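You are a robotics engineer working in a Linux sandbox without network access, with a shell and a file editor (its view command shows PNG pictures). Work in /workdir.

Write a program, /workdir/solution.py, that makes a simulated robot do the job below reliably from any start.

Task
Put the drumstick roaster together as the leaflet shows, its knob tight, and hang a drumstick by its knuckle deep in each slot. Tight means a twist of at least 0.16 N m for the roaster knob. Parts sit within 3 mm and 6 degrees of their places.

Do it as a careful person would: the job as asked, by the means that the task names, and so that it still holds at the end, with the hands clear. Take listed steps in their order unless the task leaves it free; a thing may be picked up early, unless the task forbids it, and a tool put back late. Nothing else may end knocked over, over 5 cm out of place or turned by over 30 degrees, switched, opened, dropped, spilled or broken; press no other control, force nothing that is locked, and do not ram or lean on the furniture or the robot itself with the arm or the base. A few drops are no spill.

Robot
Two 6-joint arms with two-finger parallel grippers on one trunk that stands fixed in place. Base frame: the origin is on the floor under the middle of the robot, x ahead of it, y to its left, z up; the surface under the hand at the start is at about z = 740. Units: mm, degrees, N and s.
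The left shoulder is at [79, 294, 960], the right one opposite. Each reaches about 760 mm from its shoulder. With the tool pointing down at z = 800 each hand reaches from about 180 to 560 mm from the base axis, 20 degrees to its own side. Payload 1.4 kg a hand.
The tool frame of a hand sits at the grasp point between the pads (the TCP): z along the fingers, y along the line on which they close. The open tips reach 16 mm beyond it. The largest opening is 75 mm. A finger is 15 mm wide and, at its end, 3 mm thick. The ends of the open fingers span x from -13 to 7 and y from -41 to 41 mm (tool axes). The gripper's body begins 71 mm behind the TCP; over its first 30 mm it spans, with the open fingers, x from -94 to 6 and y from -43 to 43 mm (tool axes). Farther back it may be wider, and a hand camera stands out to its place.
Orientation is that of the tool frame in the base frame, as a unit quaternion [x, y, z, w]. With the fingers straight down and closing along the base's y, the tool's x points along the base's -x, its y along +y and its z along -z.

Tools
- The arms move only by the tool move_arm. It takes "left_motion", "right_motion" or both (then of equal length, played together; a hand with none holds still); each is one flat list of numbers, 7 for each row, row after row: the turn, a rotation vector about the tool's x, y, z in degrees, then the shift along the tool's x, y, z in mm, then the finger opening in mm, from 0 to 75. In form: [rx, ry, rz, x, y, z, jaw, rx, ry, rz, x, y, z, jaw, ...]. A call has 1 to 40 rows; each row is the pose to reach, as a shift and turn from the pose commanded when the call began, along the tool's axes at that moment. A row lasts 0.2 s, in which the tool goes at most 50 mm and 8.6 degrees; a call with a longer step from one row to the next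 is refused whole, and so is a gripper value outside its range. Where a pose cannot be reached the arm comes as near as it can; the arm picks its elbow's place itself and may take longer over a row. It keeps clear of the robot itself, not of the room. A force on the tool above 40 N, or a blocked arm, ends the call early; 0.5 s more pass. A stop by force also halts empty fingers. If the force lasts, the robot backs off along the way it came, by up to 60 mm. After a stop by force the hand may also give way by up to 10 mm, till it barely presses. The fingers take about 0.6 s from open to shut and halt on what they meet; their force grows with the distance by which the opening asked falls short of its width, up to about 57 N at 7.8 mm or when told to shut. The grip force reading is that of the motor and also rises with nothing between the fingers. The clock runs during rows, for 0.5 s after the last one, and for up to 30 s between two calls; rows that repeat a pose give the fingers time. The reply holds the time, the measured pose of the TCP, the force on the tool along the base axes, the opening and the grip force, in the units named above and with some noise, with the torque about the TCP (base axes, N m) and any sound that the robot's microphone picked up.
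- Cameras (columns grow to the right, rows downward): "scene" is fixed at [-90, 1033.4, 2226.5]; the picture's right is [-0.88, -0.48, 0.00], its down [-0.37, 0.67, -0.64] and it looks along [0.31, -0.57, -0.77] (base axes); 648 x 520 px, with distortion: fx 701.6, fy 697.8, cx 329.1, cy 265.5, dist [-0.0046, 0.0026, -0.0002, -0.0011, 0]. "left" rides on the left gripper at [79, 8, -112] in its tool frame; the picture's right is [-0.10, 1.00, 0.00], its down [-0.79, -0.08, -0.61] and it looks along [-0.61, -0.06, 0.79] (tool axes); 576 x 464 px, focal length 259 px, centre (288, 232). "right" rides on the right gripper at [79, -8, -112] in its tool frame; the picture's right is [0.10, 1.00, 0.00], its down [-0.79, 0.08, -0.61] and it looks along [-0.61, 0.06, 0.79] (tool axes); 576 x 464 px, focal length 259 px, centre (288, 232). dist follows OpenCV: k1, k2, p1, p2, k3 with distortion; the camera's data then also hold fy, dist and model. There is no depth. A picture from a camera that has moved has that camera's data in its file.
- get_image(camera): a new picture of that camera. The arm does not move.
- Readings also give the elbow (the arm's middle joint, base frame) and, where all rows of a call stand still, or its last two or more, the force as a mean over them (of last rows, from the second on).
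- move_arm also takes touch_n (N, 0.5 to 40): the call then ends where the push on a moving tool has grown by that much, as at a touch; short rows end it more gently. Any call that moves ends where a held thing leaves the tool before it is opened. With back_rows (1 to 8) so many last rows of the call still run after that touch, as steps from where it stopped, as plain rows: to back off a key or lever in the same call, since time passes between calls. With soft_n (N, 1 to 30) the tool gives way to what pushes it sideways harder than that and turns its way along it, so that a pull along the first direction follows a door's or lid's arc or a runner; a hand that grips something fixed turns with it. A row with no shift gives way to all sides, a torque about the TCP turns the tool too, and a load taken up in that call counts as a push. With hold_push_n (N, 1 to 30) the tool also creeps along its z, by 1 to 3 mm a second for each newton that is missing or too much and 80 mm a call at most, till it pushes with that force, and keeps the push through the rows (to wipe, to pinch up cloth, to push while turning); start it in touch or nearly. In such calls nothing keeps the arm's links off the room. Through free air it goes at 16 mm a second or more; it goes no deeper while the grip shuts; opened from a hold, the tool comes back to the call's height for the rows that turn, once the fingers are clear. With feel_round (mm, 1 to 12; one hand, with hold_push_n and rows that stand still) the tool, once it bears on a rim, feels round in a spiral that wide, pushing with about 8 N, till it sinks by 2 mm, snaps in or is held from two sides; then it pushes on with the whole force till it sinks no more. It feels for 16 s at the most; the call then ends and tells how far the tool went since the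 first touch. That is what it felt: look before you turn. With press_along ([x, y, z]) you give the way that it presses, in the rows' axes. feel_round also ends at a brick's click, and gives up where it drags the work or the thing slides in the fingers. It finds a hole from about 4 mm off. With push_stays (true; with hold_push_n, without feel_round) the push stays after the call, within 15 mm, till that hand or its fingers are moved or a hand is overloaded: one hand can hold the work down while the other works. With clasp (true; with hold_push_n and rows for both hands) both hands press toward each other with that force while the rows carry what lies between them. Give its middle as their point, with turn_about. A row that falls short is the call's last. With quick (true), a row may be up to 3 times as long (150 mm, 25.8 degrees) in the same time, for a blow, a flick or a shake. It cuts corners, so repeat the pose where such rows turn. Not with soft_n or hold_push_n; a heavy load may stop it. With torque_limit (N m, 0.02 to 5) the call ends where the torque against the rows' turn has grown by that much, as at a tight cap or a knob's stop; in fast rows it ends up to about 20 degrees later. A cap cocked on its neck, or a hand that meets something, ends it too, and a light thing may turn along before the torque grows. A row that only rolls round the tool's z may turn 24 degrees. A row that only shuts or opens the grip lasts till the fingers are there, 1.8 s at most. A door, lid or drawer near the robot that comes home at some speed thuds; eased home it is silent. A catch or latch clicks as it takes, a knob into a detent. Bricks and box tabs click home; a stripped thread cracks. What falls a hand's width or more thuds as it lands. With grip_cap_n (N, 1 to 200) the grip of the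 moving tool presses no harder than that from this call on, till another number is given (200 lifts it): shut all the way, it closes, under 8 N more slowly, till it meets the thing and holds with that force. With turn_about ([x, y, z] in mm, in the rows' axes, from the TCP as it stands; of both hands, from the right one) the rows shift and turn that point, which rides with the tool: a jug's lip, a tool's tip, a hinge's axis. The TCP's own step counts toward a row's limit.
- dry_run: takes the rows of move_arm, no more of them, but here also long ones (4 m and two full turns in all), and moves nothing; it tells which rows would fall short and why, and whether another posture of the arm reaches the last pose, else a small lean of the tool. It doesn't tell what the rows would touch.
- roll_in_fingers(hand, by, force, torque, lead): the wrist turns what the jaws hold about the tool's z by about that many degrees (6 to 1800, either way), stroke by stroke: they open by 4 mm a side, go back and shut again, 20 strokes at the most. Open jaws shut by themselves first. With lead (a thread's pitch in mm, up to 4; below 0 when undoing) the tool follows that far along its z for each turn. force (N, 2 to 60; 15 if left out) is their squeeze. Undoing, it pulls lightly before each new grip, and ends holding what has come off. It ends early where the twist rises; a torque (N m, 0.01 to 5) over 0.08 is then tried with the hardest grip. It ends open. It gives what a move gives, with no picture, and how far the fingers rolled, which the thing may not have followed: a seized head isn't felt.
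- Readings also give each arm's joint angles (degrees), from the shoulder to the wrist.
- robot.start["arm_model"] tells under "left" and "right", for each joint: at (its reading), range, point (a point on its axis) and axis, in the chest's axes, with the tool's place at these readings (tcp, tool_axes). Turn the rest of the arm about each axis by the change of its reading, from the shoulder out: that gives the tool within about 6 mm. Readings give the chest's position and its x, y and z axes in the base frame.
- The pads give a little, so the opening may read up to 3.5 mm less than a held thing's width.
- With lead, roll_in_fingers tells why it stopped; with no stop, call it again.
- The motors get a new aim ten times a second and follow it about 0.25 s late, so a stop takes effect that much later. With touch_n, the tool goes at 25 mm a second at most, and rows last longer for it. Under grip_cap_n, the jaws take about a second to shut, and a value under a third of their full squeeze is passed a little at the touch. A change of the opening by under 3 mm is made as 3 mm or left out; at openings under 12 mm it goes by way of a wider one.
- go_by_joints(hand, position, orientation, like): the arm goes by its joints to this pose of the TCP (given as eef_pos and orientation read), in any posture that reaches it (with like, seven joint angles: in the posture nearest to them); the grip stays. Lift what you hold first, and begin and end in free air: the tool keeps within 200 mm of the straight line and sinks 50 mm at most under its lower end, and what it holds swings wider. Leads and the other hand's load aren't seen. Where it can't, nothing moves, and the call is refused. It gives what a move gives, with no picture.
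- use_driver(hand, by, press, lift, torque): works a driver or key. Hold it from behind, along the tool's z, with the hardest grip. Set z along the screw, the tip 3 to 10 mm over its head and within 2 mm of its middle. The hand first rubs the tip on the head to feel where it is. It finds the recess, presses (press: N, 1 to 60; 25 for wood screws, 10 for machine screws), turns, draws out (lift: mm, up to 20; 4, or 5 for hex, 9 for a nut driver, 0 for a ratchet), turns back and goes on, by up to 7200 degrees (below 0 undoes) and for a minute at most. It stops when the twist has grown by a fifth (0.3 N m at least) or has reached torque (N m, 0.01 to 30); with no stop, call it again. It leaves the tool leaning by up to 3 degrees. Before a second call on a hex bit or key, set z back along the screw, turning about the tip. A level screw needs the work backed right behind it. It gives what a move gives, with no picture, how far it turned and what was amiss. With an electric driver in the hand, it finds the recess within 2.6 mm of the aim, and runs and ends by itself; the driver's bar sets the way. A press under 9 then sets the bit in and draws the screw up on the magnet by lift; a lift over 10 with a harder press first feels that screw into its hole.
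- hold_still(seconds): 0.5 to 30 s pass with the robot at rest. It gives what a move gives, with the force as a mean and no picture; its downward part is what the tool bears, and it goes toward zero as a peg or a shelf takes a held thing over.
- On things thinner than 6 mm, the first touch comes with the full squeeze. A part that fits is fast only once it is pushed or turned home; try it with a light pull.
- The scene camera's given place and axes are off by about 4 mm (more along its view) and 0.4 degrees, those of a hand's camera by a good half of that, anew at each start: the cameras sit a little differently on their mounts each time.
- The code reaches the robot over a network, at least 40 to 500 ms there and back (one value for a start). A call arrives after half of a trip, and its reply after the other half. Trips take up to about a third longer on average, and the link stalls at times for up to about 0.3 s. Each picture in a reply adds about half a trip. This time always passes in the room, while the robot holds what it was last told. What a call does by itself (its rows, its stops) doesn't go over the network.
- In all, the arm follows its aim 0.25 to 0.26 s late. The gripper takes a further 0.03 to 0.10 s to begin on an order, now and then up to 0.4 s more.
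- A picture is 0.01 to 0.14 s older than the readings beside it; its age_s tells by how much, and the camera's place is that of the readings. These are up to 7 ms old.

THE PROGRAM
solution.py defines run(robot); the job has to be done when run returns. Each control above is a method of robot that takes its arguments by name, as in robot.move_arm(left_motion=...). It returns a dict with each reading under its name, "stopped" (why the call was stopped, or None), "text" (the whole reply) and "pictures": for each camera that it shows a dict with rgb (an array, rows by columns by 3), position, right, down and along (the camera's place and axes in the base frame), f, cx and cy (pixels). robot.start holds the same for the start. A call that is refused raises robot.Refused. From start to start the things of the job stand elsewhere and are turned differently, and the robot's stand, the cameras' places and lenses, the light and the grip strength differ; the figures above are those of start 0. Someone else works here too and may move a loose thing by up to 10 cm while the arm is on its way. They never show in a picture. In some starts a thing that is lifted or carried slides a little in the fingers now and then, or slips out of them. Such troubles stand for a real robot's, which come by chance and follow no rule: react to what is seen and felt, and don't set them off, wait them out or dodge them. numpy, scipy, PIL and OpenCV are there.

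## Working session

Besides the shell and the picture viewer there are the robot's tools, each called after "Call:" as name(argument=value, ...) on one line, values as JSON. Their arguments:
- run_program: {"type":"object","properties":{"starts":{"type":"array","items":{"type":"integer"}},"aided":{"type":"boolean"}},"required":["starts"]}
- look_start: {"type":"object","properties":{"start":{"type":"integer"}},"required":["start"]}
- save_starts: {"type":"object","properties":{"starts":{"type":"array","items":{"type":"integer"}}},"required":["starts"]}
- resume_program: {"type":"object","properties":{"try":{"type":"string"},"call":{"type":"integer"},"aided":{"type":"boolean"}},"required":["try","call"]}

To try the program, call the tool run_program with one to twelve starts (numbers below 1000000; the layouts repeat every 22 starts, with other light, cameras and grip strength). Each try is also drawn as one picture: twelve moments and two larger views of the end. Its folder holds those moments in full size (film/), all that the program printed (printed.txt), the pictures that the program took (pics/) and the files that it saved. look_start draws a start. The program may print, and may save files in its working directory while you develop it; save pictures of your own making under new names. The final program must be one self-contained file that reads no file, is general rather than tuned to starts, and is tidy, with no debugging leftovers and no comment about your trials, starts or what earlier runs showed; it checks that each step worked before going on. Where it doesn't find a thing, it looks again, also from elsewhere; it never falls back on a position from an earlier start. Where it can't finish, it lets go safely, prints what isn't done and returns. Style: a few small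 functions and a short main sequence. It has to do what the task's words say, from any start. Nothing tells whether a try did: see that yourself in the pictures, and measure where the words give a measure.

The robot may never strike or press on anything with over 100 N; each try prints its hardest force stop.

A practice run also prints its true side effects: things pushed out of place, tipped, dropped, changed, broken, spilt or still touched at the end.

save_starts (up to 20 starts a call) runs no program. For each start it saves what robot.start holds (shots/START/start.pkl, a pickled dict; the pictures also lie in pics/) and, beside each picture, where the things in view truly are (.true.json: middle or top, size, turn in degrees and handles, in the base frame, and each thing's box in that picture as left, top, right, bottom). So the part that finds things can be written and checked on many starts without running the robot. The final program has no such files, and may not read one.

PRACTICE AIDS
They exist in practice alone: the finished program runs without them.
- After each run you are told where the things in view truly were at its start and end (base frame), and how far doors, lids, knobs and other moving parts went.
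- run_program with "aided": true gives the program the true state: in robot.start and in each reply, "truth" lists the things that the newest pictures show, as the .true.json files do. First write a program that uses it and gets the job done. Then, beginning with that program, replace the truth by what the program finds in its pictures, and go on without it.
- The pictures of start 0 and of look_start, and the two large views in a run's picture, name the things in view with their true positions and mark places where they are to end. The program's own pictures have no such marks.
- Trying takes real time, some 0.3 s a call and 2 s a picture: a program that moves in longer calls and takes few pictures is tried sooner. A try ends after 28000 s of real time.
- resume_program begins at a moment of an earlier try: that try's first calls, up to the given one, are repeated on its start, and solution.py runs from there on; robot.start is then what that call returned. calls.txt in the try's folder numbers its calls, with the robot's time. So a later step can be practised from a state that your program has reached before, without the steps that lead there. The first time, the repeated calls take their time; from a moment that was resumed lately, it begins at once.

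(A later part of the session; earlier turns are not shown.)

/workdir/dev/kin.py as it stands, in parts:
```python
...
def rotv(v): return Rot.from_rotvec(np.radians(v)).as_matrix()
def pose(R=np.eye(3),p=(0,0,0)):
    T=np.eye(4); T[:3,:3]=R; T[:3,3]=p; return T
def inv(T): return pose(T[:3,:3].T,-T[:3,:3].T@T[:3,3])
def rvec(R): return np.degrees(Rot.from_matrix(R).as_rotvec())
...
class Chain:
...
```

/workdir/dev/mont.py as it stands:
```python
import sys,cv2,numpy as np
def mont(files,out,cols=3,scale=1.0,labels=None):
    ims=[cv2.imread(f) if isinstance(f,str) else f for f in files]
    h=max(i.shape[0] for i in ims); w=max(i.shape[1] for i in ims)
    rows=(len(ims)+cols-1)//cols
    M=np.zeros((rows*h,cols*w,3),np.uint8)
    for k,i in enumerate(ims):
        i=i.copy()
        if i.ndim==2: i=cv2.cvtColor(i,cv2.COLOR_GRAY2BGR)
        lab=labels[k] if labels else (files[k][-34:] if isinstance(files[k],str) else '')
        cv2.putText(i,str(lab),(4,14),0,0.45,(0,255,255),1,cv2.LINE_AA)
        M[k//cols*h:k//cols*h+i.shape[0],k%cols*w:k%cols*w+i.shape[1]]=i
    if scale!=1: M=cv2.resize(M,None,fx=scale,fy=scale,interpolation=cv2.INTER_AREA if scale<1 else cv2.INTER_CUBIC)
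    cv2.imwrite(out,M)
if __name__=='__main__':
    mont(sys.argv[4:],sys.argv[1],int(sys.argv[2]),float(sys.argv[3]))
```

View /workdir/viz/m1.png

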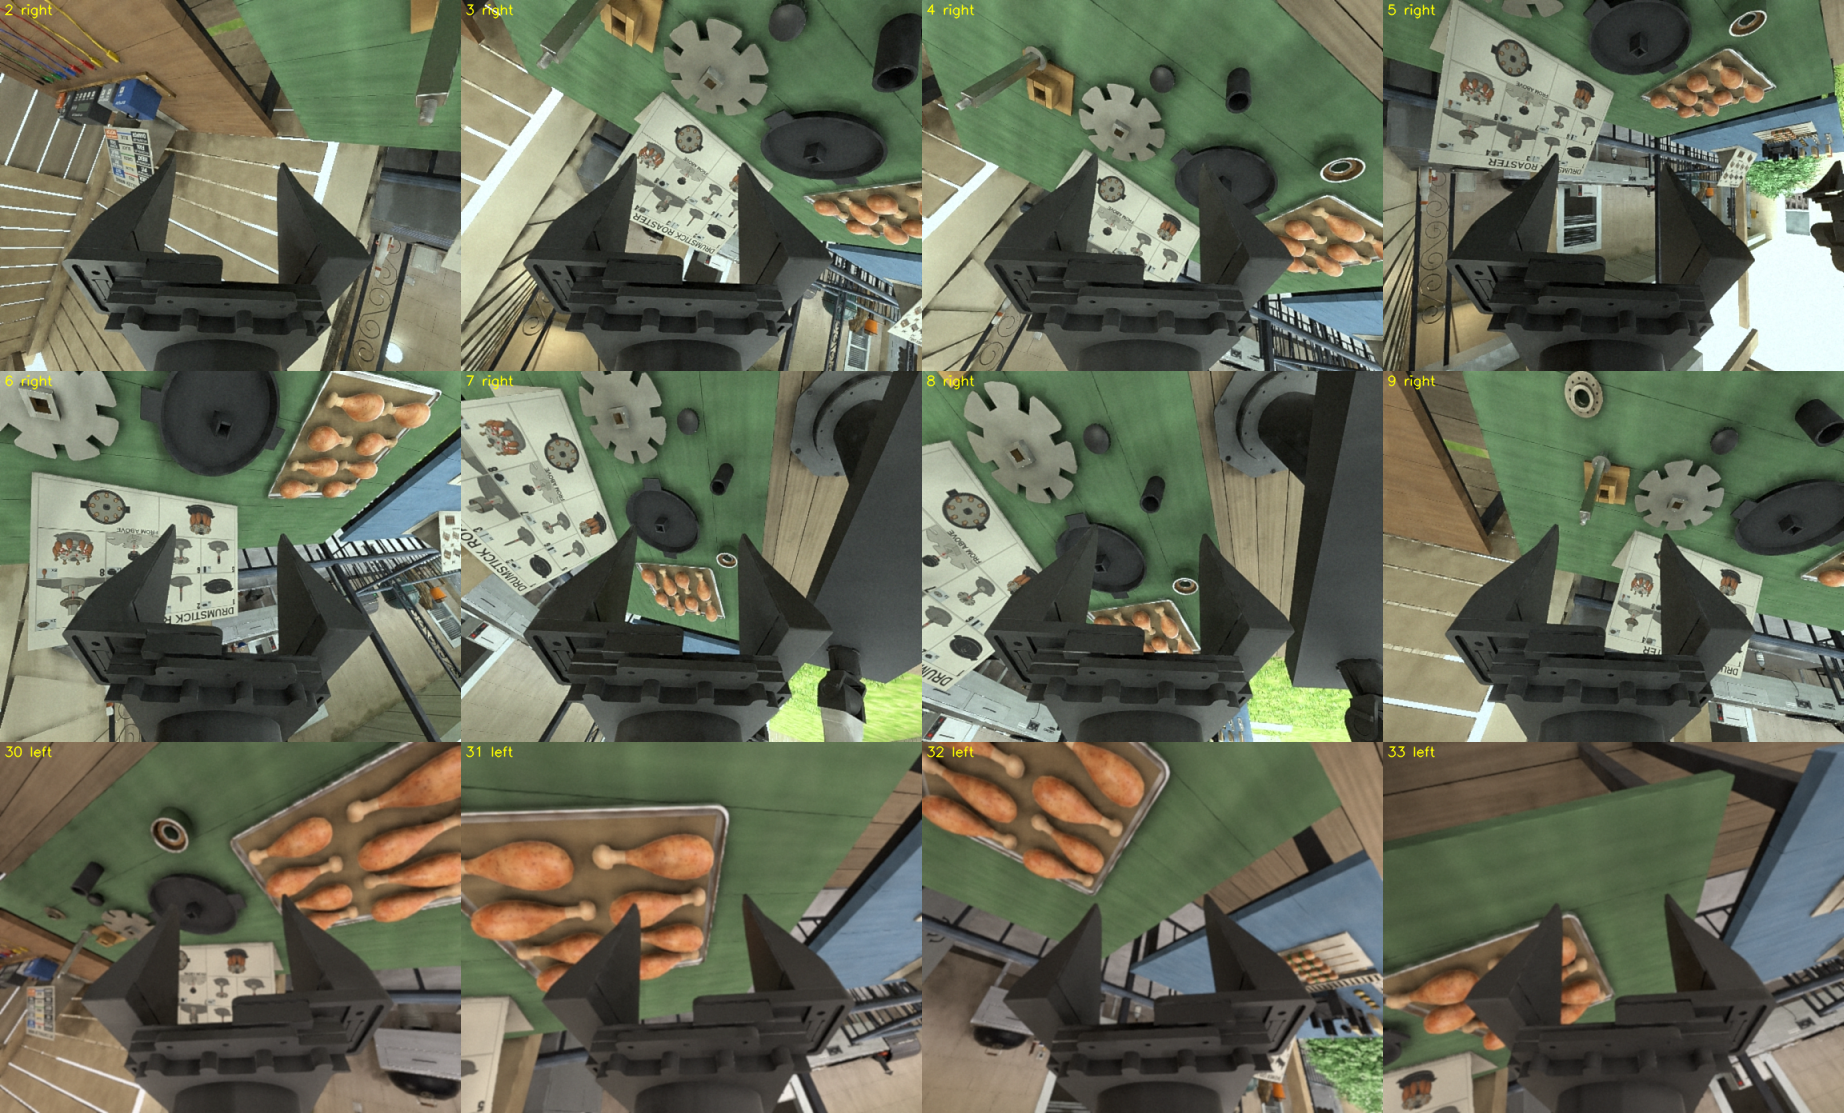

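```bash
cd /workdir && cat > dev/ba.py <<'E'
import sys,pickle,json,cv2,numpy as np
sys.path.insert(0,'/workdir/dev')
from kin import *
np.set_printoptions(precision=2,suppress=True,linewidth=170)
def campose(p): return pose(Rot.from_matrix(np.c_[p['right'],p['down'],p['along']]).as_matrix(),p['position'])
def norm(p,uv):
    K=np.array([[p['f'],0,p['cx']],[0,p.get('fy',p['f']),p['cy']],[0,0,1]])
    return cv2.undistortPoints((np.array(uv,float)+OFF).reshape(-1,1,2),K,np.array(p.get('dist',[0]*5),float)).reshape(-1,2)
OFF=0.5
def gmask(ims):
    S=np.array([cv2.GaussianBlur(i.mean(2),(0,0),1) for i in ims]); m=(np.percentile(S,85,axis=0)<85).astype(np.uint8)
    m[:170]=0
    return 1-cv2.dilate(cv2.morphologyEx(m,cv2.MORPH_OPEN,np.ones((3,3))),np.ones((17,17)))
def feats(L):
    sift=cv2.SIFT_create(contrastThreshold=0.015,enable_precise_upscale=True)
    M={s:gmask([l['pic']['rgb'] for l in L if l['cam']==s]) for s in set(l['cam'] for l in L) if s!='scene'}
    for l in L:
        g=cv2.cvtColor(l['pic']['rgb'],cv2.COLOR_RGB2GRAY)
        k,d=sift.detectAndCompute(g,M.get(l['cam']))
        l['uv']=norm(l['pic'],[a.pt for a in k]); l['d']=np.sqrt(d/d.sum(1,keepdims=True)); l['C']=campose(l['pic']); l['sz']=np.array([a.size for a in k])
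def match(L,tol):
    P=[]
    for i in range(len(L)):
        for j in range(i):
            a,b=L[i],L[j]
            S=a['d']@b['d'].T
            ra=np.c_[a['uv'],np.ones(len(a['uv']))]@a['C'][:3,:3].T; rb=np.c_[b['uv'],np.ones(len(b['uv']))]@b['C'][:3,:3].T
            ra/=np.linalg.norm(ra,axis=1)[:,None]; rb/=np.linalg.norm(rb,axis=1)[:,None]
            t=b['C'][:3,3]-a['C'][:3,3]
            if np.linalg.norm(t)<20: continue
            n=np.cross(ra,t); n/=np.linalg.norm(n,axis=1)[:,None]
            S[np.abs(n@rb.T)>max(tol,0.03)]=0
            k=S.argmax(1); s1=S[np.arange(len(k)),k]; back=S.argmax(0); S[np.arange(len(k)),k]=0; s2=S.max(1)
            ok=(back[k]==np.arange(len(k)))&(1-s1<0.55*(1-s2))&(s1>0.9)&(np.abs((n*rb[k]).sum(1))<tol)
            ia=np.nonzero(ok)[0]; ib=k[ok]
            if len(ia)<8: continue
            if tol>0.03:
                E,m=cv2.findEssentialMat(a['uv'][ia],b['uv'][ib],np.eye(3),cv2.RANSAC,0.999,1.0/260)
                if m is None or m.sum()<12: continue
                ia,ib=ia[m.ravel()>0],ib[m.ravel()>0]
            P.append((i,j,ia,ib))
    return P
def epi(L,P,Cs):
    out=[]
    for i,j,ia,ib in P:
        D=inv(Cs[i])@Cs[j]; t=D[:3,3]; E=np.cross(t,D[:3,:3].T).T
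        xa=np.c_[L[i]['uv'][ia],np.ones(len(ia))]; xb=np.c_[L[j]['uv'][ib],np.ones(len(ib))]
        la=xb@E.T; lb=xa@E
        out.append(259*(xa*la).sum(1)/np.sqrt((la[:,:2]**2).sum(1)+(lb[:,:2]**2).sum(1)))
    return out
def delta(C,x): return pose(rotv(x[3:])@C[:3,:3],C[:3,3]+x[:3])
def solve(L,P,prior,iters=15,scales=(10,5,3,2,1,1,0.7,0.5)):
    n=len(L); X=np.array([l.get('x',np.zeros(6)) for l in L]); C0=[campose(l['pic']) for l in L]
    for it in range(iters):
        sc=scales[min(it,len(scales)-1)]
        Cs=[delta(c,x) for c,x in zip(C0,X)]; r=epi(L,P,Cs); H=np.zeros((6*n,6*n)); g=np.zeros(6*n)
        Cd=[[delta(c,x+1e-3*e) for e in np.eye(6)] for c,x in zip(C0,X)]
        for pp,rr in zip(P,r):
            i,j=pp[:2]; J=[]
            for v in (i,j):
                for k in range(6):
                    C2={i:Cs[i],j:Cs[j]}; C2[v]=Cd[v][k]; J.append((epi(L,[pp],C2)[0]-rr)/1e-3)
            J=np.array(J).T; w=1/(1+(rr/sc)**2)**2/0.5**2; ix=np.r_[6*i:6*i+6,6*j:6*j+6]
            H[np.ix_(ix,ix)]+=J.T@(J*w[:,None]); g[ix]+=J.T@(w*rr)
        W=np.concatenate([prior(l) for l in L])**-2.
        X-=np.linalg.solve(H+np.diag(W),g+W*X.ravel()).reshape(n,6)
    r=np.abs(np.concatenate(r)); print('pairs',len(P),'matches',len(r),'inl',(r<1).mean(),'median',np.median(r))
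    for l,c,x in zip(L,C0,X): l['x']=x; l['C']=delta(c,x)
    return H
if __name__=='__main__':
    L=pickle.load(open(sys.argv[1]+'/log.pkl','rb')); feats(L)
    prior=lambda l:np.array([3,3,3,.3,.3,.3]) if l['cam']=='scene' else np.array([12,12,12,5,5,5.])
    solve(L,match(L,0.15),prior)
    P=match(L,0.02); solve(L,P,prior,8,(3,2,1,1,.7,.5))
    P=match(L,0.006); H=solve(L,P,prior,5,(1,.7,.5))
    for i,l in enumerate(L):
        n=sum(len(p[2]) for p in P if i in p[:2]); Tt=l['C']@inv(campose(l['pic']))@l['T']; D=inv(l['T'])@Tt
        if i%2==0: print(i,l['cam'],n,l['q'].round(0),'cam',l['x'].round(1),'tcp',(Tt[:3,3]-l['T'][:3,3]).round(1),'rot in tool',rvec(D[:3,:3]).round(1))
    for l in L: l.pop('d')
    pickle.dump((L,P,H),open(sys.argv[1]+'/ba.pkl','wb'))
E
time python3 dev/ba.py runs/006_start0
```

```text
pairs 765 matches 25613 inl 0.9083278022879007 median 0.17340122699051488
pairs 1199 matches 43945 inl 0.7623620434634202 median 0.28424258053907986
pairs 953 matches 34341 inl 0.9401881133339157 median 0.1896524675838149
0 scene 1717 [17. 14. 93. 72. 90. 17.] cam [ 2.1  1.2 -1.4  0.2 -0.1  0.3] tcp [ 8.3  7.9 -3.6] rot in tool [-0.2 -0.1 -0.3]
2 right 163 [-18.   6. 106.  24. 115.   8.] cam [-10.8  -2.7   3.9  -1.4   0.5   3. ] tcp [-6.5  2.6  5. ] rot in tool [-1.2 -1.2 -2.9]
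4 right 1431 [ 26.  10.  93.  65. 104.   3.] cam [-2.2  0.1 -0.1  0.1 -0.8  3.3] tcp [-2.5  6.1  1.3] rot in tool [-0.5 -1.5 -3. ]
6 right 1902 [22. 37. 41. 77. 78. 19.] cam [-2.3 -2.  -4.  -0.4 -2.6  3.1] tcp [-2.1  3.4  0.6] rot in tool [-0.6 -1.4 -3.8]
8 right 1006 [ 35.   6.  99.  68.  95. -28.] cam [ 0.2  3.8 -2.5  0.5 -1.2  3.3] tcp [-2.   7.3 -0.9] rot in tool [ 0.6 -1.4 -3.2]
10 right 2483 [ 12. -19. 127.  26.  93. -10.] cam [-1.  -1.3  1.8 -1.9 -1.8  2.9] tcp [-2.6  4.4  4.3] rot in tool [-0.2 -1.6 -3.5]
12 right 785 [ 13.   2. 100.  77.  85.  20.] cam [-4.  -2.7 -2.5  0.8 -2.1  3.3] tcp [-0.7  3.6  0.7] rot in tool [-1.  -1.7 -3.5]
14 right 744 [-20. -12. 113.  63.  91.  46.] cam [-8.7 -0.9  3.2 -0.8 -1.3  3.8] tcp [-1.4  2.6  5.9] rot in tool [-1.6 -0.5 -3.8]
16 right 1785 [ 45.  22.  80.  29. 100.  35.] cam [-2.5 -1.8 -3.3 -1.6 -2.3  2.9] tcp [-4.3  4.2  0.5] rot in tool [-0.9 -0.8 -3.8]
18 right 768 [ 21.  20.  79.  76.  98. -11.] cam [-1.3  0.2 -1.5  0.6 -1.   3.4] tcp [-1.9  6.   0.3] rot in tool [-0.2 -1.7 -3.1]
20 right 469 [-53. -16. 115.  45.  68.   0.] cam [-9.1 -3.8 -2.2 -2.9 -1.   3. ] tcp [-5.   0.6  3.2] rot in tool [-1.  -1.6 -3.9]
22 right 2805 [13.  0. 96. 39. 83.  1.] cam [-1.6 -1.5 -0.8 -1.8 -2.4  2.8] tcp [-3.3  4.   2.9] rot in tool [-0.4 -1.5 -3.8]
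24 right 1182 [-4. 19. 80. 71. 89. -8.] cam [-3.1 -0.2 -2.  -0.1 -1.9  3.6] tcp [-1.1  5.7  1.1] rot in tool [-0.4 -1.9 -3.5]
26 right 265 [-42.   8.  81.  80.  89.  12.] cam [-7.9 -8.8  5.3 -0.4 -1.   4.1] tcp [-1.1 -4.3  7. ] rot in tool [-1.4 -0.7 -3.9]
28 left 289 [-49.   4.  95.  71.  89.  -8.] cam [ 2.1  0.9  2.9 -1.1  0.5  0.5] tcp [ 0.7 -0.3  1.2] rot in tool [ 0.5  1.1 -0.6]
30 left 1555 [  2.   3. 106.  56.  73. -20.] cam [1.5 0.  1.9 0.4 1.4 1. ] tcp [ 0.9  2.2 -0.8] rot in tool [-0.2  1.2 -1.3]
32 left 427 [-32.  18.  85.  58.  85.  12.] cam [ 3.5 -0.4  0.7 -0.9  1.   0.4] tcp [ 1.6 -1.  -1.8] rot in tool [-0.2  1.3 -0.6]
34 left 491 [ -9.  38.  70.  66. 104.   3.] cam [ 4.4 -0.2  0.5 -0.2  0.8  0.7] tcp [ 2.6  0.5 -0.8] rot in tool [-0.   0.9 -0.5]
36 left 1672 [ 6. 28. 78. 66. 80. 34.] cam [ 3.1  0.4 -0.2  0.6  1.2  1. ] tcp [ 0.8  3.  -1.9] rot in tool [-1.1  0.5 -1.1]
38 left 761 [-15. -20. 152.  15. 107. -13.] cam [ 3.  -0.7 -0.6 -0.9  0.5  0.5] tcp [ 2.2 -0.6 -2.3] rot in tool [ 0.5  0.8 -0.5]
40 left 1452 [ 3. 24. 87. 71. 79.  7.] cam [ 3.6 -0.   1.6  0.6  1.   0.6] tcp [1.9 1.9 0.1] rot in tool [-0.6  0.8 -0.8]
42 left 928 [22. 37. 81. 40. 78. 15.] cam [1.4 1.9 0.2 1.1 1.2 1. ] tcp [ 0.8  5.1 -2.9] rot in tool [-1.2  1.  -1. ]
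44 left 1909 [-5. 46. 59. 45. 76. -3.] cam [ 0.9 -1.3 -1.2 -0.3  1.4  0.6] tcp [-0.  -0.3 -4. ] rot in tool [-0.1  1.2 -1. ]
46 left 2080 [-11.  10. 108.  42.  82.  -8.] cam [ 1.9  0.5  1.5 -0.3  1.1  0.9] tcp [ 0.6  1.8 -0.7] rot in tool [-0.1  1.1 -1. ]
48 left 1228 [ -0.  -6. 116.  59. 108.   4.] cam [ 2.6 -0.3 -1.6 -0.2  0.4  0.6] tcp [ 1.6  0.5 -2.4] rot in tool [ 0.   0.6 -0.5]
50 left 1522 [ 11.  23.  99.  21.  63. -40.] cam [-1.3  2.6 -0.4  0.5  1.7  1. ] tcp [-0.1  4.1 -3.5] rot in tool [ 0.2  1.4 -1.4]
52 left 570 [29. 41. 75. 66. 96. 65.] cam [ 4.6  2.9 -2.4  1.   0.3  0.9] tcp [ 3.3  5.9 -1.8] rot in tool [-1.  -0.3 -0.8]
54 left 202 [-10.  48.  62.  39. 113.  23.] cam [-0.3 -4.1  2.9 -0.9  0.7  0.3] tcp [-1.3 -4.2  0.3] rot in tool [ 0.1  1.2 -0.3]
real	1m52.442s
user	3m11.235s
sys	0m4.009s
```

```bash
cd /workdir && (python3 dev/ba.py runs/006_start7 > runs/006_start7/ba.txt; head -12 runs/006_start7/ba.txt; tail -5 runs/006_start7/ba.txt) && cat > dev/fitkin.py <<'E'
import sys,pickle; sys.path.insert(0,'/workdir/dev')
from ba import *
from scipy.optimize import least_squares
st=pickle.load(open('/workdir/shots/0/start.pkl','rb')); CH={s:Chain(st,s) for s in('left','right')}
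def grav(ch,q):
    T,P,A=ch.fk(q,True)
    cs=[(P[1]+P[2])/2,(P[2]+P[3])/2,P[4],P[5],(T@[-40,0,-80,1])[:3]]; ms=[1.4,1.0,0.45,0.4,0.65]
    return np.array([sum(m*9.81e-3*np.cross(c-P[j],[0,0,-1])@A[j] for k,(c,m) in enumerate(zip(cs,ms)) if k+1>=j) for j in range(6)])
def run(d,terms,show=False):
    L,P,H=pickle.load(open(d+'/ba.pkl','rb'))
    for l in L:
        if l['cam']!='scene':
            l['tau']=grav(CH[l['side']],l['q']); l['C0']=campose(l['pic']); l['F']=CH[l['side']].fk(l['q'])
            l['qc']=CH[l['side']].ik(l['cmd'],l['q'])[0]
    sizes=dict(off=6,comp=6,back=6,mount=6,base=6,gain=6,dir=6); N=sum(sizes[t] for t in terms)
    sig=dict(off=[3]*6,comp=[1]*6,back=[1]*6,mount=[3,3,3,.5,.5,.5],base=[3,3,3,1,1,1],gain=[1]*6,dir=[1]*6)
    S=np.r_[np.tile(np.concatenate([sig[t] for t in terms]),2),[3,3,3,.3,.3,.3]]
    def model(p):
        X=[]
        for l in L:
            if l['cam']=='scene': X.append(p[-6:]); continue
            v=p[:N] if l['side']=='left' else p[N:2*N]; a=dict(zip(terms,v.reshape(-1,6))); z=np.zeros(6)
            q=l['q']+a.get('off',z)+a.get('comp',z)*l['tau']+a.get('back',z)*np.tanh(l['tau']/0.05)+a.get('gain',z)*(l['q']-[0,20,90,50,90,0])/90+a.get('dir',z)*np.tanh((l['qc']-l['q'])/0.1)
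            m=a.get('mount',z); b=a.get('base',z); B=pose(p=CH[l['side']].pt[0])
            C=B@pose(rotv(b[3:]),b[:3])@inv(B)@CH[l['side']].fk(q)@inv(l['F'])@l['C0']@pose(rotv(m[3:]),m[:3])
            X.append(np.r_[C[:3,3]-l['C0'][:3,3],rvec(C[:3,:3]@l['C0'][:3,:3].T)])
        return np.array(X)
    X0=np.array([l['x'] for l in L]); w,V=np.linalg.eigh(H)
    floor=np.tile([.15,.15,.15,.04,.04,.04],len(L))
    Cov=np.linalg.inv(H+np.diag(np.tile([30,30,30,5,5,5.],len(L))**-2))+np.diag(floor**2); Wt=np.linalg.inv(np.linalg.cholesky(Cov))
    f=lambda p:np.r_[Wt@(model(p)-X0).ravel(),p/S]
    r=least_squares(f,np.zeros(2*N+6),max_nfev=6)
    print(terms,'chi2/n',(r.fun**2).sum()/X0.size)
    if show:
        for s,v in zip(('left','right'),r.x[:-6].reshape(2,-1,6)):
            for t,a in zip(terms,v): print('  ',s,t,a)
        print('   scene',r.x[-6:])
        M=model(r.x); W2=np.diag(np.tile([3,3,3,1,1,1.],len(L))**-2); Hs=np.linalg.inv(Cov); E=np.linalg.solve(Hs+W2,Hs@(X0-M).ravel()).reshape(-1,6)
        for s in('left','right'): print('   resid rms',s,np.sqrt((E[[l['cam']==s for l in L]]**2).mean(0)))
    return L,r
if __name__=='__main__':
  for d in sys.argv[1:]:
    run(d,['off','mount'],True); run(d,['off','mount','comp'],True); run(d,['off','mount','back']); run(d,['off','mount','comp','back'],True); run(d,['off','mount','comp','back','base']); run(d,['off','mount','comp','back','gain']); run(d,['off','mount','comp','back','dir'])
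E
time python3 dev/fitkin.py runs/006_start0 runs/006_start7
```

```text
pairs 763 matches 19896 inl 0.8858564535585042 median 0.1696315036568828
pairs 1102 matches 32216 inl 0.7678172336727093 median 0.2658277071140801
pairs 939 matches 25580 inl 0.9376465989053948 median 0.18144885116034387
0 scene 1442 [19. 17. 90. 73. 90. 19.] cam [-0.4 -0.5  0.7  0.1  0.  -0.2] tcp [ 1.7 -0.3  2.4] rot in tool [-0.1  0.   0.2]
2 right 183 [-18.   6. 106.  24. 115.   8.] cam [-3.3 10.3  3.3 -0.8  6.6  1.2] tcp [-4.1 12.2 -7.6] rot in tool [ 1.8  4.1 -5.1]
4 right 1104 [ 26.   9.  93.  64. 104.   3.] cam [ 5.3 -4.5  5.3 -3.6  3.3  2.7] tcp [-1.  -5.8 -1.7] rot in tool [ 1.4  3.6 -4. ]
6 right 1216 [22. 37. 42. 76. 77. 19.] cam [ 1.8 -4.9 -7.5 -4.2  3.   2.1] tcp [ -3.8  -6.2 -16.7] rot in tool [ 3.1  4.1 -2. ]
8 right 1022 [ 35.   7.  98.  67.  95. -28.] cam [11.4 -1.7  5.6 -3.6  2.3  2.7] tcp [ 3.6 -6.5 -0.7] rot in tool [-0.6  3.9 -3.2]
10 right 1566 [ 12. -18. 127.  26.  93. -10.] cam [ 1.3 -3.  -4.4 -3.9  3.2  1.3] tcp [ -1.3  -2.2 -14.5] rot in tool [ 0.6  4.  -3.4]
12 right 620 [ 13.   2. 100.  77.  85.  21.] cam [ 3.6 -1.   2.9 -2.1  2.6  2.9] tcp [-1.9 -1.1 -0.9] rot in tool [ 2.4  2.5 -2.7]
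14 right 406 [-20. -12. 113.  63.  91.  45.] cam [-3.   6.   4.9 -0.   4.7  3.2] tcp [-6.   9.6 -0.4] rot in tool [ 3.5  2.6 -3.6]
16 right 309 [-23.   1. 105.  59.  92. -51.] cam [4.7 3.8 1.3 0.4 4.2 3. ] tcp [-4.2  9.  -4.8] rot in tool [-2.7  2.8 -3.4]
46 left 897 [  0.  -6. 116.  59. 108.   4.] cam [ 0.6  0.8 -1.9  0.6 -1.8  0.4] tcp [3.1 2.4 1.6] rot in tool [-0.6 -1.7 -0.8]
48 left 1096 [ 11.  24.  99.  21.  63. -40.] cam [-3.7  1.9  1.1  0.4 -0.6  0.8] tcp [-1.8  3.   1.1] rot in tool [-1.1  0.1 -0.1]
50 left 462 [29. 41. 75. 66. 97. 65.] cam [-0.3  0.6 -6.1  0.5 -2.3  0.6] tcp [ 3.3  2.3 -2.7] rot in tool [ 0.8 -2.1 -0.8]
52 left 33 [-10.  48.  62.  39. 113.  23.] cam [-4.  10.1 -5.8  1.5  1.2 -0.4] tcp [-4.3 10.5 -5.8] rot in tool [-1.3 -0.1  1.5]
54 left 966 [ 34. -17. 136.  29.  82. -30.] cam [-5.4  1.   1.9  0.1 -1.1  1. ] tcp [-2.3  2.1  2.8] rot in tool [-1.4 -0.2 -0.4]
['off', 'mount'] chi2/n 39.171197542668466
   left off [-0.83  0.83 -0.45  1.39  0.51  0.26]
   left mount [-1.14  2.25  0.16  0.12  0.25 -0.64]
   right off [ 0.74  0.82 -0.37 -1.16 -0.86 -3.52]
   right mount [ 2.22  2.04 -2.54 -0.1  -0.02 -0.16]
   scene [ 1.35 -2.59  8.9   0.27  0.66  1.26]
   resid rms left [2.1  2.46 3.11 0.21 0.2  0.22]
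   resid rms right [1.08 1.49 1.73 0.17 0.17 0.21]
['off', 'mount', 'comp'] chi2/n 35.149595899432775
   left off [-0.89  0.51 -0.22  1.27  0.32  0.36]
   left mount [-0.84  1.04  1.39  0.03  0.27 -0.46]
   left comp [ 0.    0.03 -0.04  0.49  1.6   1.08]
   right off [ 0.79  0.54 -1.59 -1.07 -0.83 -3.49]
   right mount [ 2.12  1.3  -1.37 -0.05  0.01 -0.16]
   right comp [0.   0.03 0.21 0.01 0.99 1.96]
   scene [ 1.06 -2.39  8.39  0.26  0.7   1.32]
   resid rms left [2.05 2.49 3.1  0.09 0.14 0.21]
   resid rms right [1.08 1.47 1.72 0.12 0.14 0.2 ]
['off', 'mount', 'back'] chi2/n 37.145418746238775
['off', 'mount', 'comp', 'back'] chi2/n 34.97654253659601
   left off [-0.89  0.48 -0.24  0.35  0.29  0.37]
   left mount [-0.8   0.97  1.54 -0.01  0.28 -0.43]
   left comp [-0.    0.02 -0.03  0.48  2.41  0.01]
   left back [-0.    0.05 -0.03  0.95 -0.13  0.27]
   right off [ 0.79  0.48 -1.4  -2.1  -0.83 -3.44]
   right mount [ 2.01  1.2  -1.38 -0.05  0.04 -0.2 ]
   right comp [ 0.    0.03  0.21 -0.    0.67 -0.  ]
   right back [ 0.    0.05 -0.16  1.03  0.05  0.3 ]
   scene [ 0.81 -2.41  8.11  0.26  0.68  1.31]
   resid rms left [2.05 2.49 3.09 0.09 0.14 0.21]
   resid rms right [1.08 1.47 1.71 0.12 0.14 0.2 ]
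['off', 'mount', 'comp', 'back', 'base'] chi2/n 33.18913430756881
['off', 'mount', 'comp', 'back', 'gain'] chi2/n 32.158607299312585
['off', 'mount', 'comp', 'back', 'dir'] chi2/n 31.17717890564284
['off', 'mount'] chi2/n 73.04709522292376
   left off [ 2.12  0.73 -0.78 -0.49  1.23 -1.16]
   left mount [-6.46  0.16  0.42 -0.07  0.93 -1.82]
   right off [-1.94  0.52  0.4   3.71  0.75 -2.5 ]
   right mount [-0.22 -1.1  -2.27 -0.02  0.09 -0.85]
   scene [-19.39  -0.83   8.73   0.04   0.64  -1.95]
   resid rms left [1.8  3.16 2.21 0.69 0.56 0.69]
   resid rms right [1.25 1.99 4.12 0.29 0.51 0.22]
['off', 'mount', 'comp'] chi2/n 61.91693907562668
   left off [ 2.08 -0.51  2.99 -0.98  1.09 -1.17]
   left mount [-6.36 -1.06  1.23 -0.07  1.01 -1.75]
   left comp [-0.    0.1  -0.65  1.28  0.96 -0.33]
   right off [-1.84 -0.22  2.5   3.28  0.83 -1.97]
   right mount [-1.24 -1.74 -1.5  -0.01  0.43 -1.17]
   right comp [ 0.    0.07 -0.36  0.87  1.63  1.7 ]
   scene [-19.82  -0.69   9.19   0.03   0.68  -1.91]
   resid rms left [1.74 2.91 1.97 0.72 0.46 0.7 ]
   resid rms right [1.22 1.94 4.07 0.2  0.42 0.21]
['off', 'mount', 'back'] chi2/n 70.44832458378183
['off', 'mount', 'comp', 'back'] chi2/n 61.65189178103525
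   left off [ 2.08 -0.46  2.69  0.15  1.11 -1.17]
   left mount [-6.4  -1.09  1.18 -0.04  0.99 -1.77]
   left comp [-0.    0.1  -0.65  1.28  0.09 -0.01]
   left back [-0.   -0.05  0.3  -1.17  0.14 -0.11]
   right off [-1.84 -0.19  2.19  0.36  0.84 -1.95]
   right mount [-1.28 -1.82 -1.56  0.02  0.45 -1.19]
   right comp [ 0.    0.07 -0.35  0.83  0.89 -0.  ]
   right back [-0.   -0.02  0.24  2.94  0.12  0.24]
   scene [-19.64  -0.73   9.33   0.03   0.71  -1.91]
   resid rms left [1.74 2.9  1.96 0.72 0.46 0.7 ]
   resid rms right [1.21 1.94 4.07 0.2  0.42 0.21]
['off', 'mount', 'comp', 'back', 'base'] chi2/n 58.19675892271115
['off', 'mount', 'comp', 'back', 'gain'] chi2/n 60.158477699227966
['off', 'mount', 'comp', 'back', 'dir'] chi2/n 58.32407450282627
real	0m56.925s
user	1m3.892s
sys	0m0.451s
```

```bash
cd /workdir && cat > dev/ba2.py <<'E'
import sys,pickle; sys.path.insert(0,'/workdir/dev')
from ba import *
from scipy.sparse import coo_matrix
from scipy.sparse.csgraph import connected_components
def tracks(L,P):
    off=np.cumsum([0]+[len(l['uv']) for l in L]); R=epi(L,P,[l['C'] for l in L])
    a=np.concatenate([off[p[0]]+p[2][np.abs(r)<0.8] for p,r in zip(P,R)]); b=np.concatenate([off[p[1]]+p[3][np.abs(r)<0.8] for p,r in zip(P,R)])
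    n,lab=connected_components(coo_matrix((np.ones(len(a)),(a,b)),shape=(off[-1],)*2),directed=False)
    view=np.repeat(np.arange(len(L)),np.diff(off)); uv=np.vstack([l['uv'] for l in L]); sz=np.concatenate([l['sz'] for l in L]); cnt=np.bincount(lab)
    k=(cnt[lab]>=3)&(cnt[lab]<60)
    return view[k],np.unique(lab[k],return_inverse=True)[1],uv[k],sz[k]
def tri(Cs,view,pt,uv,w=None):
    d=np.einsum('nij,nj->ni',Cs[view,:3,:3],np.c_[uv,np.ones(len(uv))]); d/=np.linalg.norm(d,axis=1)[:,None]
    M=np.eye(3)-d[:,:,None]*d[:,None]
    if w is not None: M=M*w[:,None,None]
    A=np.zeros((pt.max()+1,3,3)); b=np.zeros((pt.max()+1,3)); np.add.at(A,pt,M); np.add.at(b,pt,np.einsum('nij,nj->ni',M,Cs[view,:3,3]))
    return np.linalg.solve(A+1e-9*np.eye(3),b[...,None])[...,0]
def skew(v): 
    S=np.zeros(v.shape[:-1]+(3,3)); S[...,0,1]=-v[...,2];S[...,0,2]=v[...,1];S[...,1,0]=v[...,2];S[...,1,2]=-v[...,0];S[...,2,0]=-v[...,1];S[...,2,1]=v[...,0]; return S
def lin(Cs,X,view,pt,uv,f):
    d=X[pt]-Cs[view,:3,3]; Rt=Cs[view,:3,:3].transpose(0,2,1); c=np.einsum('nij,nj->ni',Rt,d)
    r=(c[:,:2]/c[:,2:]-uv)*f[:,None]
    Jp=np.zeros((len(c),2,3)); Jp[:,0,0]=Jp[:,1,1]=1/c[:,2]; Jp[:,:,2]=-c[:,:2]/c[:,2:]**2; Jp=Jp@Rt*f[:,None,None]
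    return r,Jp,np.concatenate([-Jp,Jp@skew(d)*np.pi/180],2),c[:,2]
def bundle(L,P,prior,maxd=1e9):
    view,pt,uv,sz=tracks(L,P); Cs=np.array([l['C'] for l in L]); X=tri(Cs,view,pt,uv); f=np.array([l['pic']['f'] for l in L])[view]
    r,_,_,z=lin(Cs,X,view,pt,uv,f); bad=np.bincount(pt,(np.linalg.norm(r,axis=1)>4)|(z<160)|(z>maxd))>0; k=~bad[pt]
    view,pt,uv,f,sz=view[k],np.unique(pt[k],return_inverse=True)[1],uv[k],f[k],sz[k]; X=X[~bad]
    n=len(L); x=np.array([l['x'] for l in L]); C0=[campose(l['pic']) for l in L]; W=np.concatenate([prior(l) for l in L])**-2.
    s=0.2+0.04*sz
    for it in range(14):
        Cs=np.array([delta(c,v) for c,v in zip(C0,x)]); r,Jp,Jc,z=lin(Cs,X,view,pt,uv,f)
        w=1/s**2/(1+(r**2).sum(1)/(2*s)**2)
        V=np.zeros((len(X),3,3)); np.add.at(V,pt,w[:,None,None]*Jp.transpose(0,2,1)@Jp); gp=np.zeros((len(X),3)); np.add.at(gp,pt,np.einsum('n,nij,ni->nj',w,Jp,r))
        U=np.zeros((n,6,6)); np.add.at(U,view,w[:,None,None]*Jc.transpose(0,2,1)@Jc); gc=np.zeros((n,6)); np.add.at(gc,view,np.einsum('n,nij,ni->nj',w,Jc,r))
        E=np.zeros((len(X),n,6,3)); np.add.at(E,(pt,view),w[:,None,None]*Jc.transpose(0,2,1)@Jp); E=E.reshape(len(X),6*n,3)
        Vi=np.linalg.inv(V+1e-8*np.eye(3)); EV=E@Vi
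        from scipy.linalg import block_diag
        H=block_diag(*U)-np.tensordot(EV,E,([0,2],[0,2])); g=gc.ravel()-np.einsum('pij,pj->i',EV,gp)
        dx=-np.linalg.solve(H+np.diag(W),g+W*x.ravel()); x+=dx.reshape(n,6); X-=np.einsum('pij,pj->pi',Vi,gp+dx@E)
    print('points',len(X),'obs',len(r),'median',np.median(np.linalg.norm(r,axis=1)),'last step',np.abs(dx).max())
    for l,c,v in zip(L,C0,x): l['x']=v; l['C']=delta(c,v)
    return H,X,(view,pt,uv,r,z)
if __name__=='__main__':
  for d in sys.argv[1:]:
    L,P,H=pickle.load(open(d+'/ba.pkl','rb'))
    prior=lambda l:np.array([3,3,3,.3,.3,.3]) if l['cam']=='scene' else np.array([12,12,12,5,5,5.])
    H,X,(view,pt,uv,r,z)=bundle(L,P,prior)
    print('depth hist',np.histogram(z,[0,300,500,800,1500,3000,6000,1e9])[0]); print('per view',np.bincount(view[z<1000]))
    pickle.dump((L,P,H),open(d+'/ba.pkl','wb')); pickle.dump(X,open(d+'/pts.pkl','wb'))
E
time python3 dev/ba2.py runs/006_start0 runs/006_start7; python3 - <<'E'
import sys; sys.path.insert(0,'dev')
from fitkin import *
for d in ['runs/006_start0','runs/006_start7']:
    run(d,['off','mount','comp','back'],True); run(d,['off','mount','comp','back','base']); run(d,['off','mount','comp','back','gain']); run(d,['off','mount','comp','back','dir'])
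E
```

```text
points 1671 obs 9193 median 0.30601442750042634 last step 0.033342673805585844
depth hist [ 500 3832 2931  594  897  412   27]
per view [  0 119  34 228 130 260 192 277 134 157 246 207 101 209 123 216 192  69  93  64  70 140 279 161 147 264  48 193  32  18 140  52  64  55  60  61 208  96 104 118 222  86
 103 144 238 162 268  84 163   9 173 151  84 189  15]
points 1134 obs 6173 median 0.28067536518382974 last step 0.00912714839244499
depth hist [ 335 3052 1744  745  178  113    6]
per view [  6 108  36 144 119 157 128 180 146 146 136 144  85 139  51 146  58  91  31  26 164 182 117 145 221  57 107  19   6  63 138  46  28  96 190  80  96  91 116  75  57  96
 147  81  88  79 121  19 118  93  57  83   3   0  87   5]
['off', 'mount', 'comp', 'back'] chi2/n 5.188758268827273
   left off [-0.85  0.12  0.15 -0.93  0.46  0.61]
   left mount [ 0.56  0.65  0.21 -0.07  0.01 -0.32]
   left comp [-0.    0.05  0.02  0.31  1.18  0.  ]
   left back [-0.    0.01  0.02  1.82 -0.    0.17]
   right off [ 0.87 -0.11  0.13 -2.49 -0.53 -3.61]
   right mount [ 1.48 -0.11 -1.45 -0.15  0.13  0.13]
   right comp [0.   0.05 0.01 0.3  0.43 0.01]
   right back [-0.   -0.01  0.01  1.03  0.11  0.23]
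   scene [-3.84 -0.63 10.66  0.27  0.66  1.35]
   resid rms left [0.71 1.51 0.93 0.07 0.1  0.16]
   resid rms right [0.49 0.9  0.81 0.08 0.09 0.15]
['off', 'mount', 'comp', 'back', 'base'] chi2/n 4.421593419364998
['off', 'mount', 'comp', 'back', 'gain'] chi2/n 4.768628147451202
['off', 'mount', 'comp', 'back', 'dir'] chi2/n 3.043754393180244
['off', 'mount', 'comp', 'back'] chi2/n 7.717706080418165
   left off [ 2.36 -0.03  0.59 -0.43  1.22  1.07]
   left mount [-1.85 -0.14  1.18 -0.13 -0.21 -0.17]
   left comp [ 0.    0.04 -0.1   0.41  0.38  0.01]
   left back [-0.   -0.    0.07 -0.94  0.08  0.38]
   right off [-1.94  0.18  3.16  0.55  1.29 -3.  ]
   right mount [-0.02 -4.03 -3.5  -0.29  0.14 -0.23]
   right comp [-0.    0.07 -0.58  1.06  0.92  0.01]
   right back [-0.    0.02  0.35  2.37  0.07  0.15]
   scene [-20.34  -5.3    8.01   0.09   0.62  -1.86]
   resid rms left [0.76 1.41 0.81 0.18 0.12 0.14]
   resid rms right [0.91 1.07 1.51 0.12 0.24 0.14]
['off', 'mount', 'comp', 'back', 'base'] chi2/n 6.754985051694684
['off', 'mount', 'comp', 'back', 'gain'] chi2/n 6.7484869011572535
['off', 'mount', 'comp', 'back', 'dir'] chi2/n 5.483130713913815
real	0m3.033s
user	0m3.517s
sys	0m0.478s
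```

```bash
cd /workdir && python3 - <<'E'
import sys; sys.path.insert(0,'dev')
from fitkin import *
d='runs/006_start0'
L,r=run(d,['off','mount','comp','back','dir'],True)
H=pickle.load(open(d+'/ba.pkl','rb'))[2]
# reading drift between move reply and picture
for side in ('right',):
  Ls=[l for l in L if l['cam']==side]
  M=np.array([np.r_[(inv(l['T'])@l['C0'])[:3,3],rvec((inv(l['T'])@l['C0'])[:3,:3])] for l in Ls]); print(M.mean(0),M.std(0)); print((M-np.median(M,0))[:12,:3].T)
  F=np.array([np.r_[(inv(l['F'])@l['T'])[:3,3],rvec((inv(l['F'])@l['T'])[:3,:3])] for l in Ls]); print('fk vs read',F.mean(0),F.std(0))
  print([l['pic']['age_s'] for l in Ls])
E
```

```text
['off', 'mount', 'comp', 'back', 'dir'] chi2/n 3.043754393180244
   left off [-0.82  0.29 -0.06 -0.55  0.44  0.65]
   left mount [ 0.49  0.84  0.19 -0.01 -0.   -0.28]
   left comp [ 0.    0.04  0.03  0.32  0.98 -0.  ]
   left back [ 0.    0.03 -0.01  1.42  0.01 -0.01]
   left dir [-0.13 -0.03 -0.01  0.   -0.03 -0.07]
   right off [ 0.87 -0.03 -0.23 -2.59 -0.53 -3.6 ]
   right mount [ 1.37 -0.22 -0.74 -0.14  0.11  0.12]
   right comp [-0.    0.05  0.06  0.24  0.5   0.01]
   right back [ 0.   -0.   -0.03  1.27  0.07  0.28]
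   right dir [-0.14  0.   -0.   -0.04 -0.03 -0.  ]
   scene [-2.75 -1.46  9.52  0.27  0.66  1.34]
   resid rms left [0.71 1.28 0.95 0.08 0.09 0.1 ]
   resid rms right [0.45 0.69 0.8  0.06 0.09 0.09]
[  80.14   -7.63 -111.44  -30.55  -27.64   81.12] [0.37 0.43 0.33 0.09 0.06 0.06]
[[-0.38  0.52  0.52 -0.22  0.59  0.02 -0.83 -0.53 -0.07  0.35 -0.01  0.06]
 [ 0.43  0.1   0.6   0.38 -0.15 -0.09  0.66  0.35 -0.1   0.22 -0.14  0.  ]
 [ 0.32 -0.61 -0.05 -0.11 -0.55  0.07  0.06  0.29  0.15 -0.39 -0.16  0.14]]
fk vs read [ 0.04  0.   -0.01  0.   -0.01 -0.01] [0.23 0.23 0.19 0.05 0.06 0.05]
[0.048, 0.031, 0.037, 0.032, 0.049, 0.019, 0.03, 0.046, 0.029, 0.046, 0.042, 0.036, 0.042, 0.021, 0.048, 0.025, 0.027, 0.03, 0.042, 0.04, 0.043, 0.049, 0.024, 0.04, 0.047, 0.019, 0.039]
```

```bash
cd /workdir && python3 - <<'E'
import sys; sys.path.insert(0,'dev')
from fitkin import *
from mont import mont
ims=[]
for side in('left','right'):
  M=[]
  for s in range(40):
    d=pickle.load(open(f'shots/{s}/start.pkl','rb')); T=pose(Rot.from_quat(d[side+'_orientation']).as_matrix(),d[side+'_eef_pos']); D=inv(T)@campose(d['pictures'][side])
    M.append(np.r_[D[:3,3],rvec(D[:3,:3])])
    if side=='right' and s<12:
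        im=cv2.resize(d['pictures'][side]['rgb'][170:270,180:400,::-1],None,fx=2.8,fy=2.8,interpolation=cv2.INTER_CUBIC); im=(255*(im/255.)**.6).astype(np.uint8)
        for y in (-37.5,37.5):
            c=inv(D)@[0,y,16,1]; u=(c[:2]/c[2]*259.4+[288,232]-[180,170])*2.8; cv2.circle(im,tuple(u.astype(int)),3,(0,0,255),-1)
        ims.append(im)
  M=np.array(M); print(side,M.mean(0),M.std(0)); print(M[:4])
mont(ims,'viz/m1.png',3)
E
```

```text
left [  79.58    7.87 -111.96  -28.45  -31.36   91.77] [0.71 0.53 0.26 0.07 0.08 0.06]
[[  80.08    8.43 -112.41  -28.33  -31.28   91.75]
 [  79.11    6.75 -111.89  -28.57  -31.33   91.72]
 [  79.67    7.17 -112.08  -28.41  -31.48   91.77]
 [  80.38    8.48 -111.72  -28.42  -31.3    91.86]]
right [  79.58   -7.78 -111.27  -30.56  -27.72   81.07] [0.41 0.28 0.25 0.06 0.08 0.06]
[[  79.85   -7.33 -110.99  -30.5   -27.65   81.07]
 [  78.76   -8.21 -111.39  -30.56  -27.63   81.06]
 [  79.26   -8.18 -111.75  -30.59  -27.69   81.12]
 [  80.12   -7.51 -110.63  -30.52  -27.78   81.01]]
```

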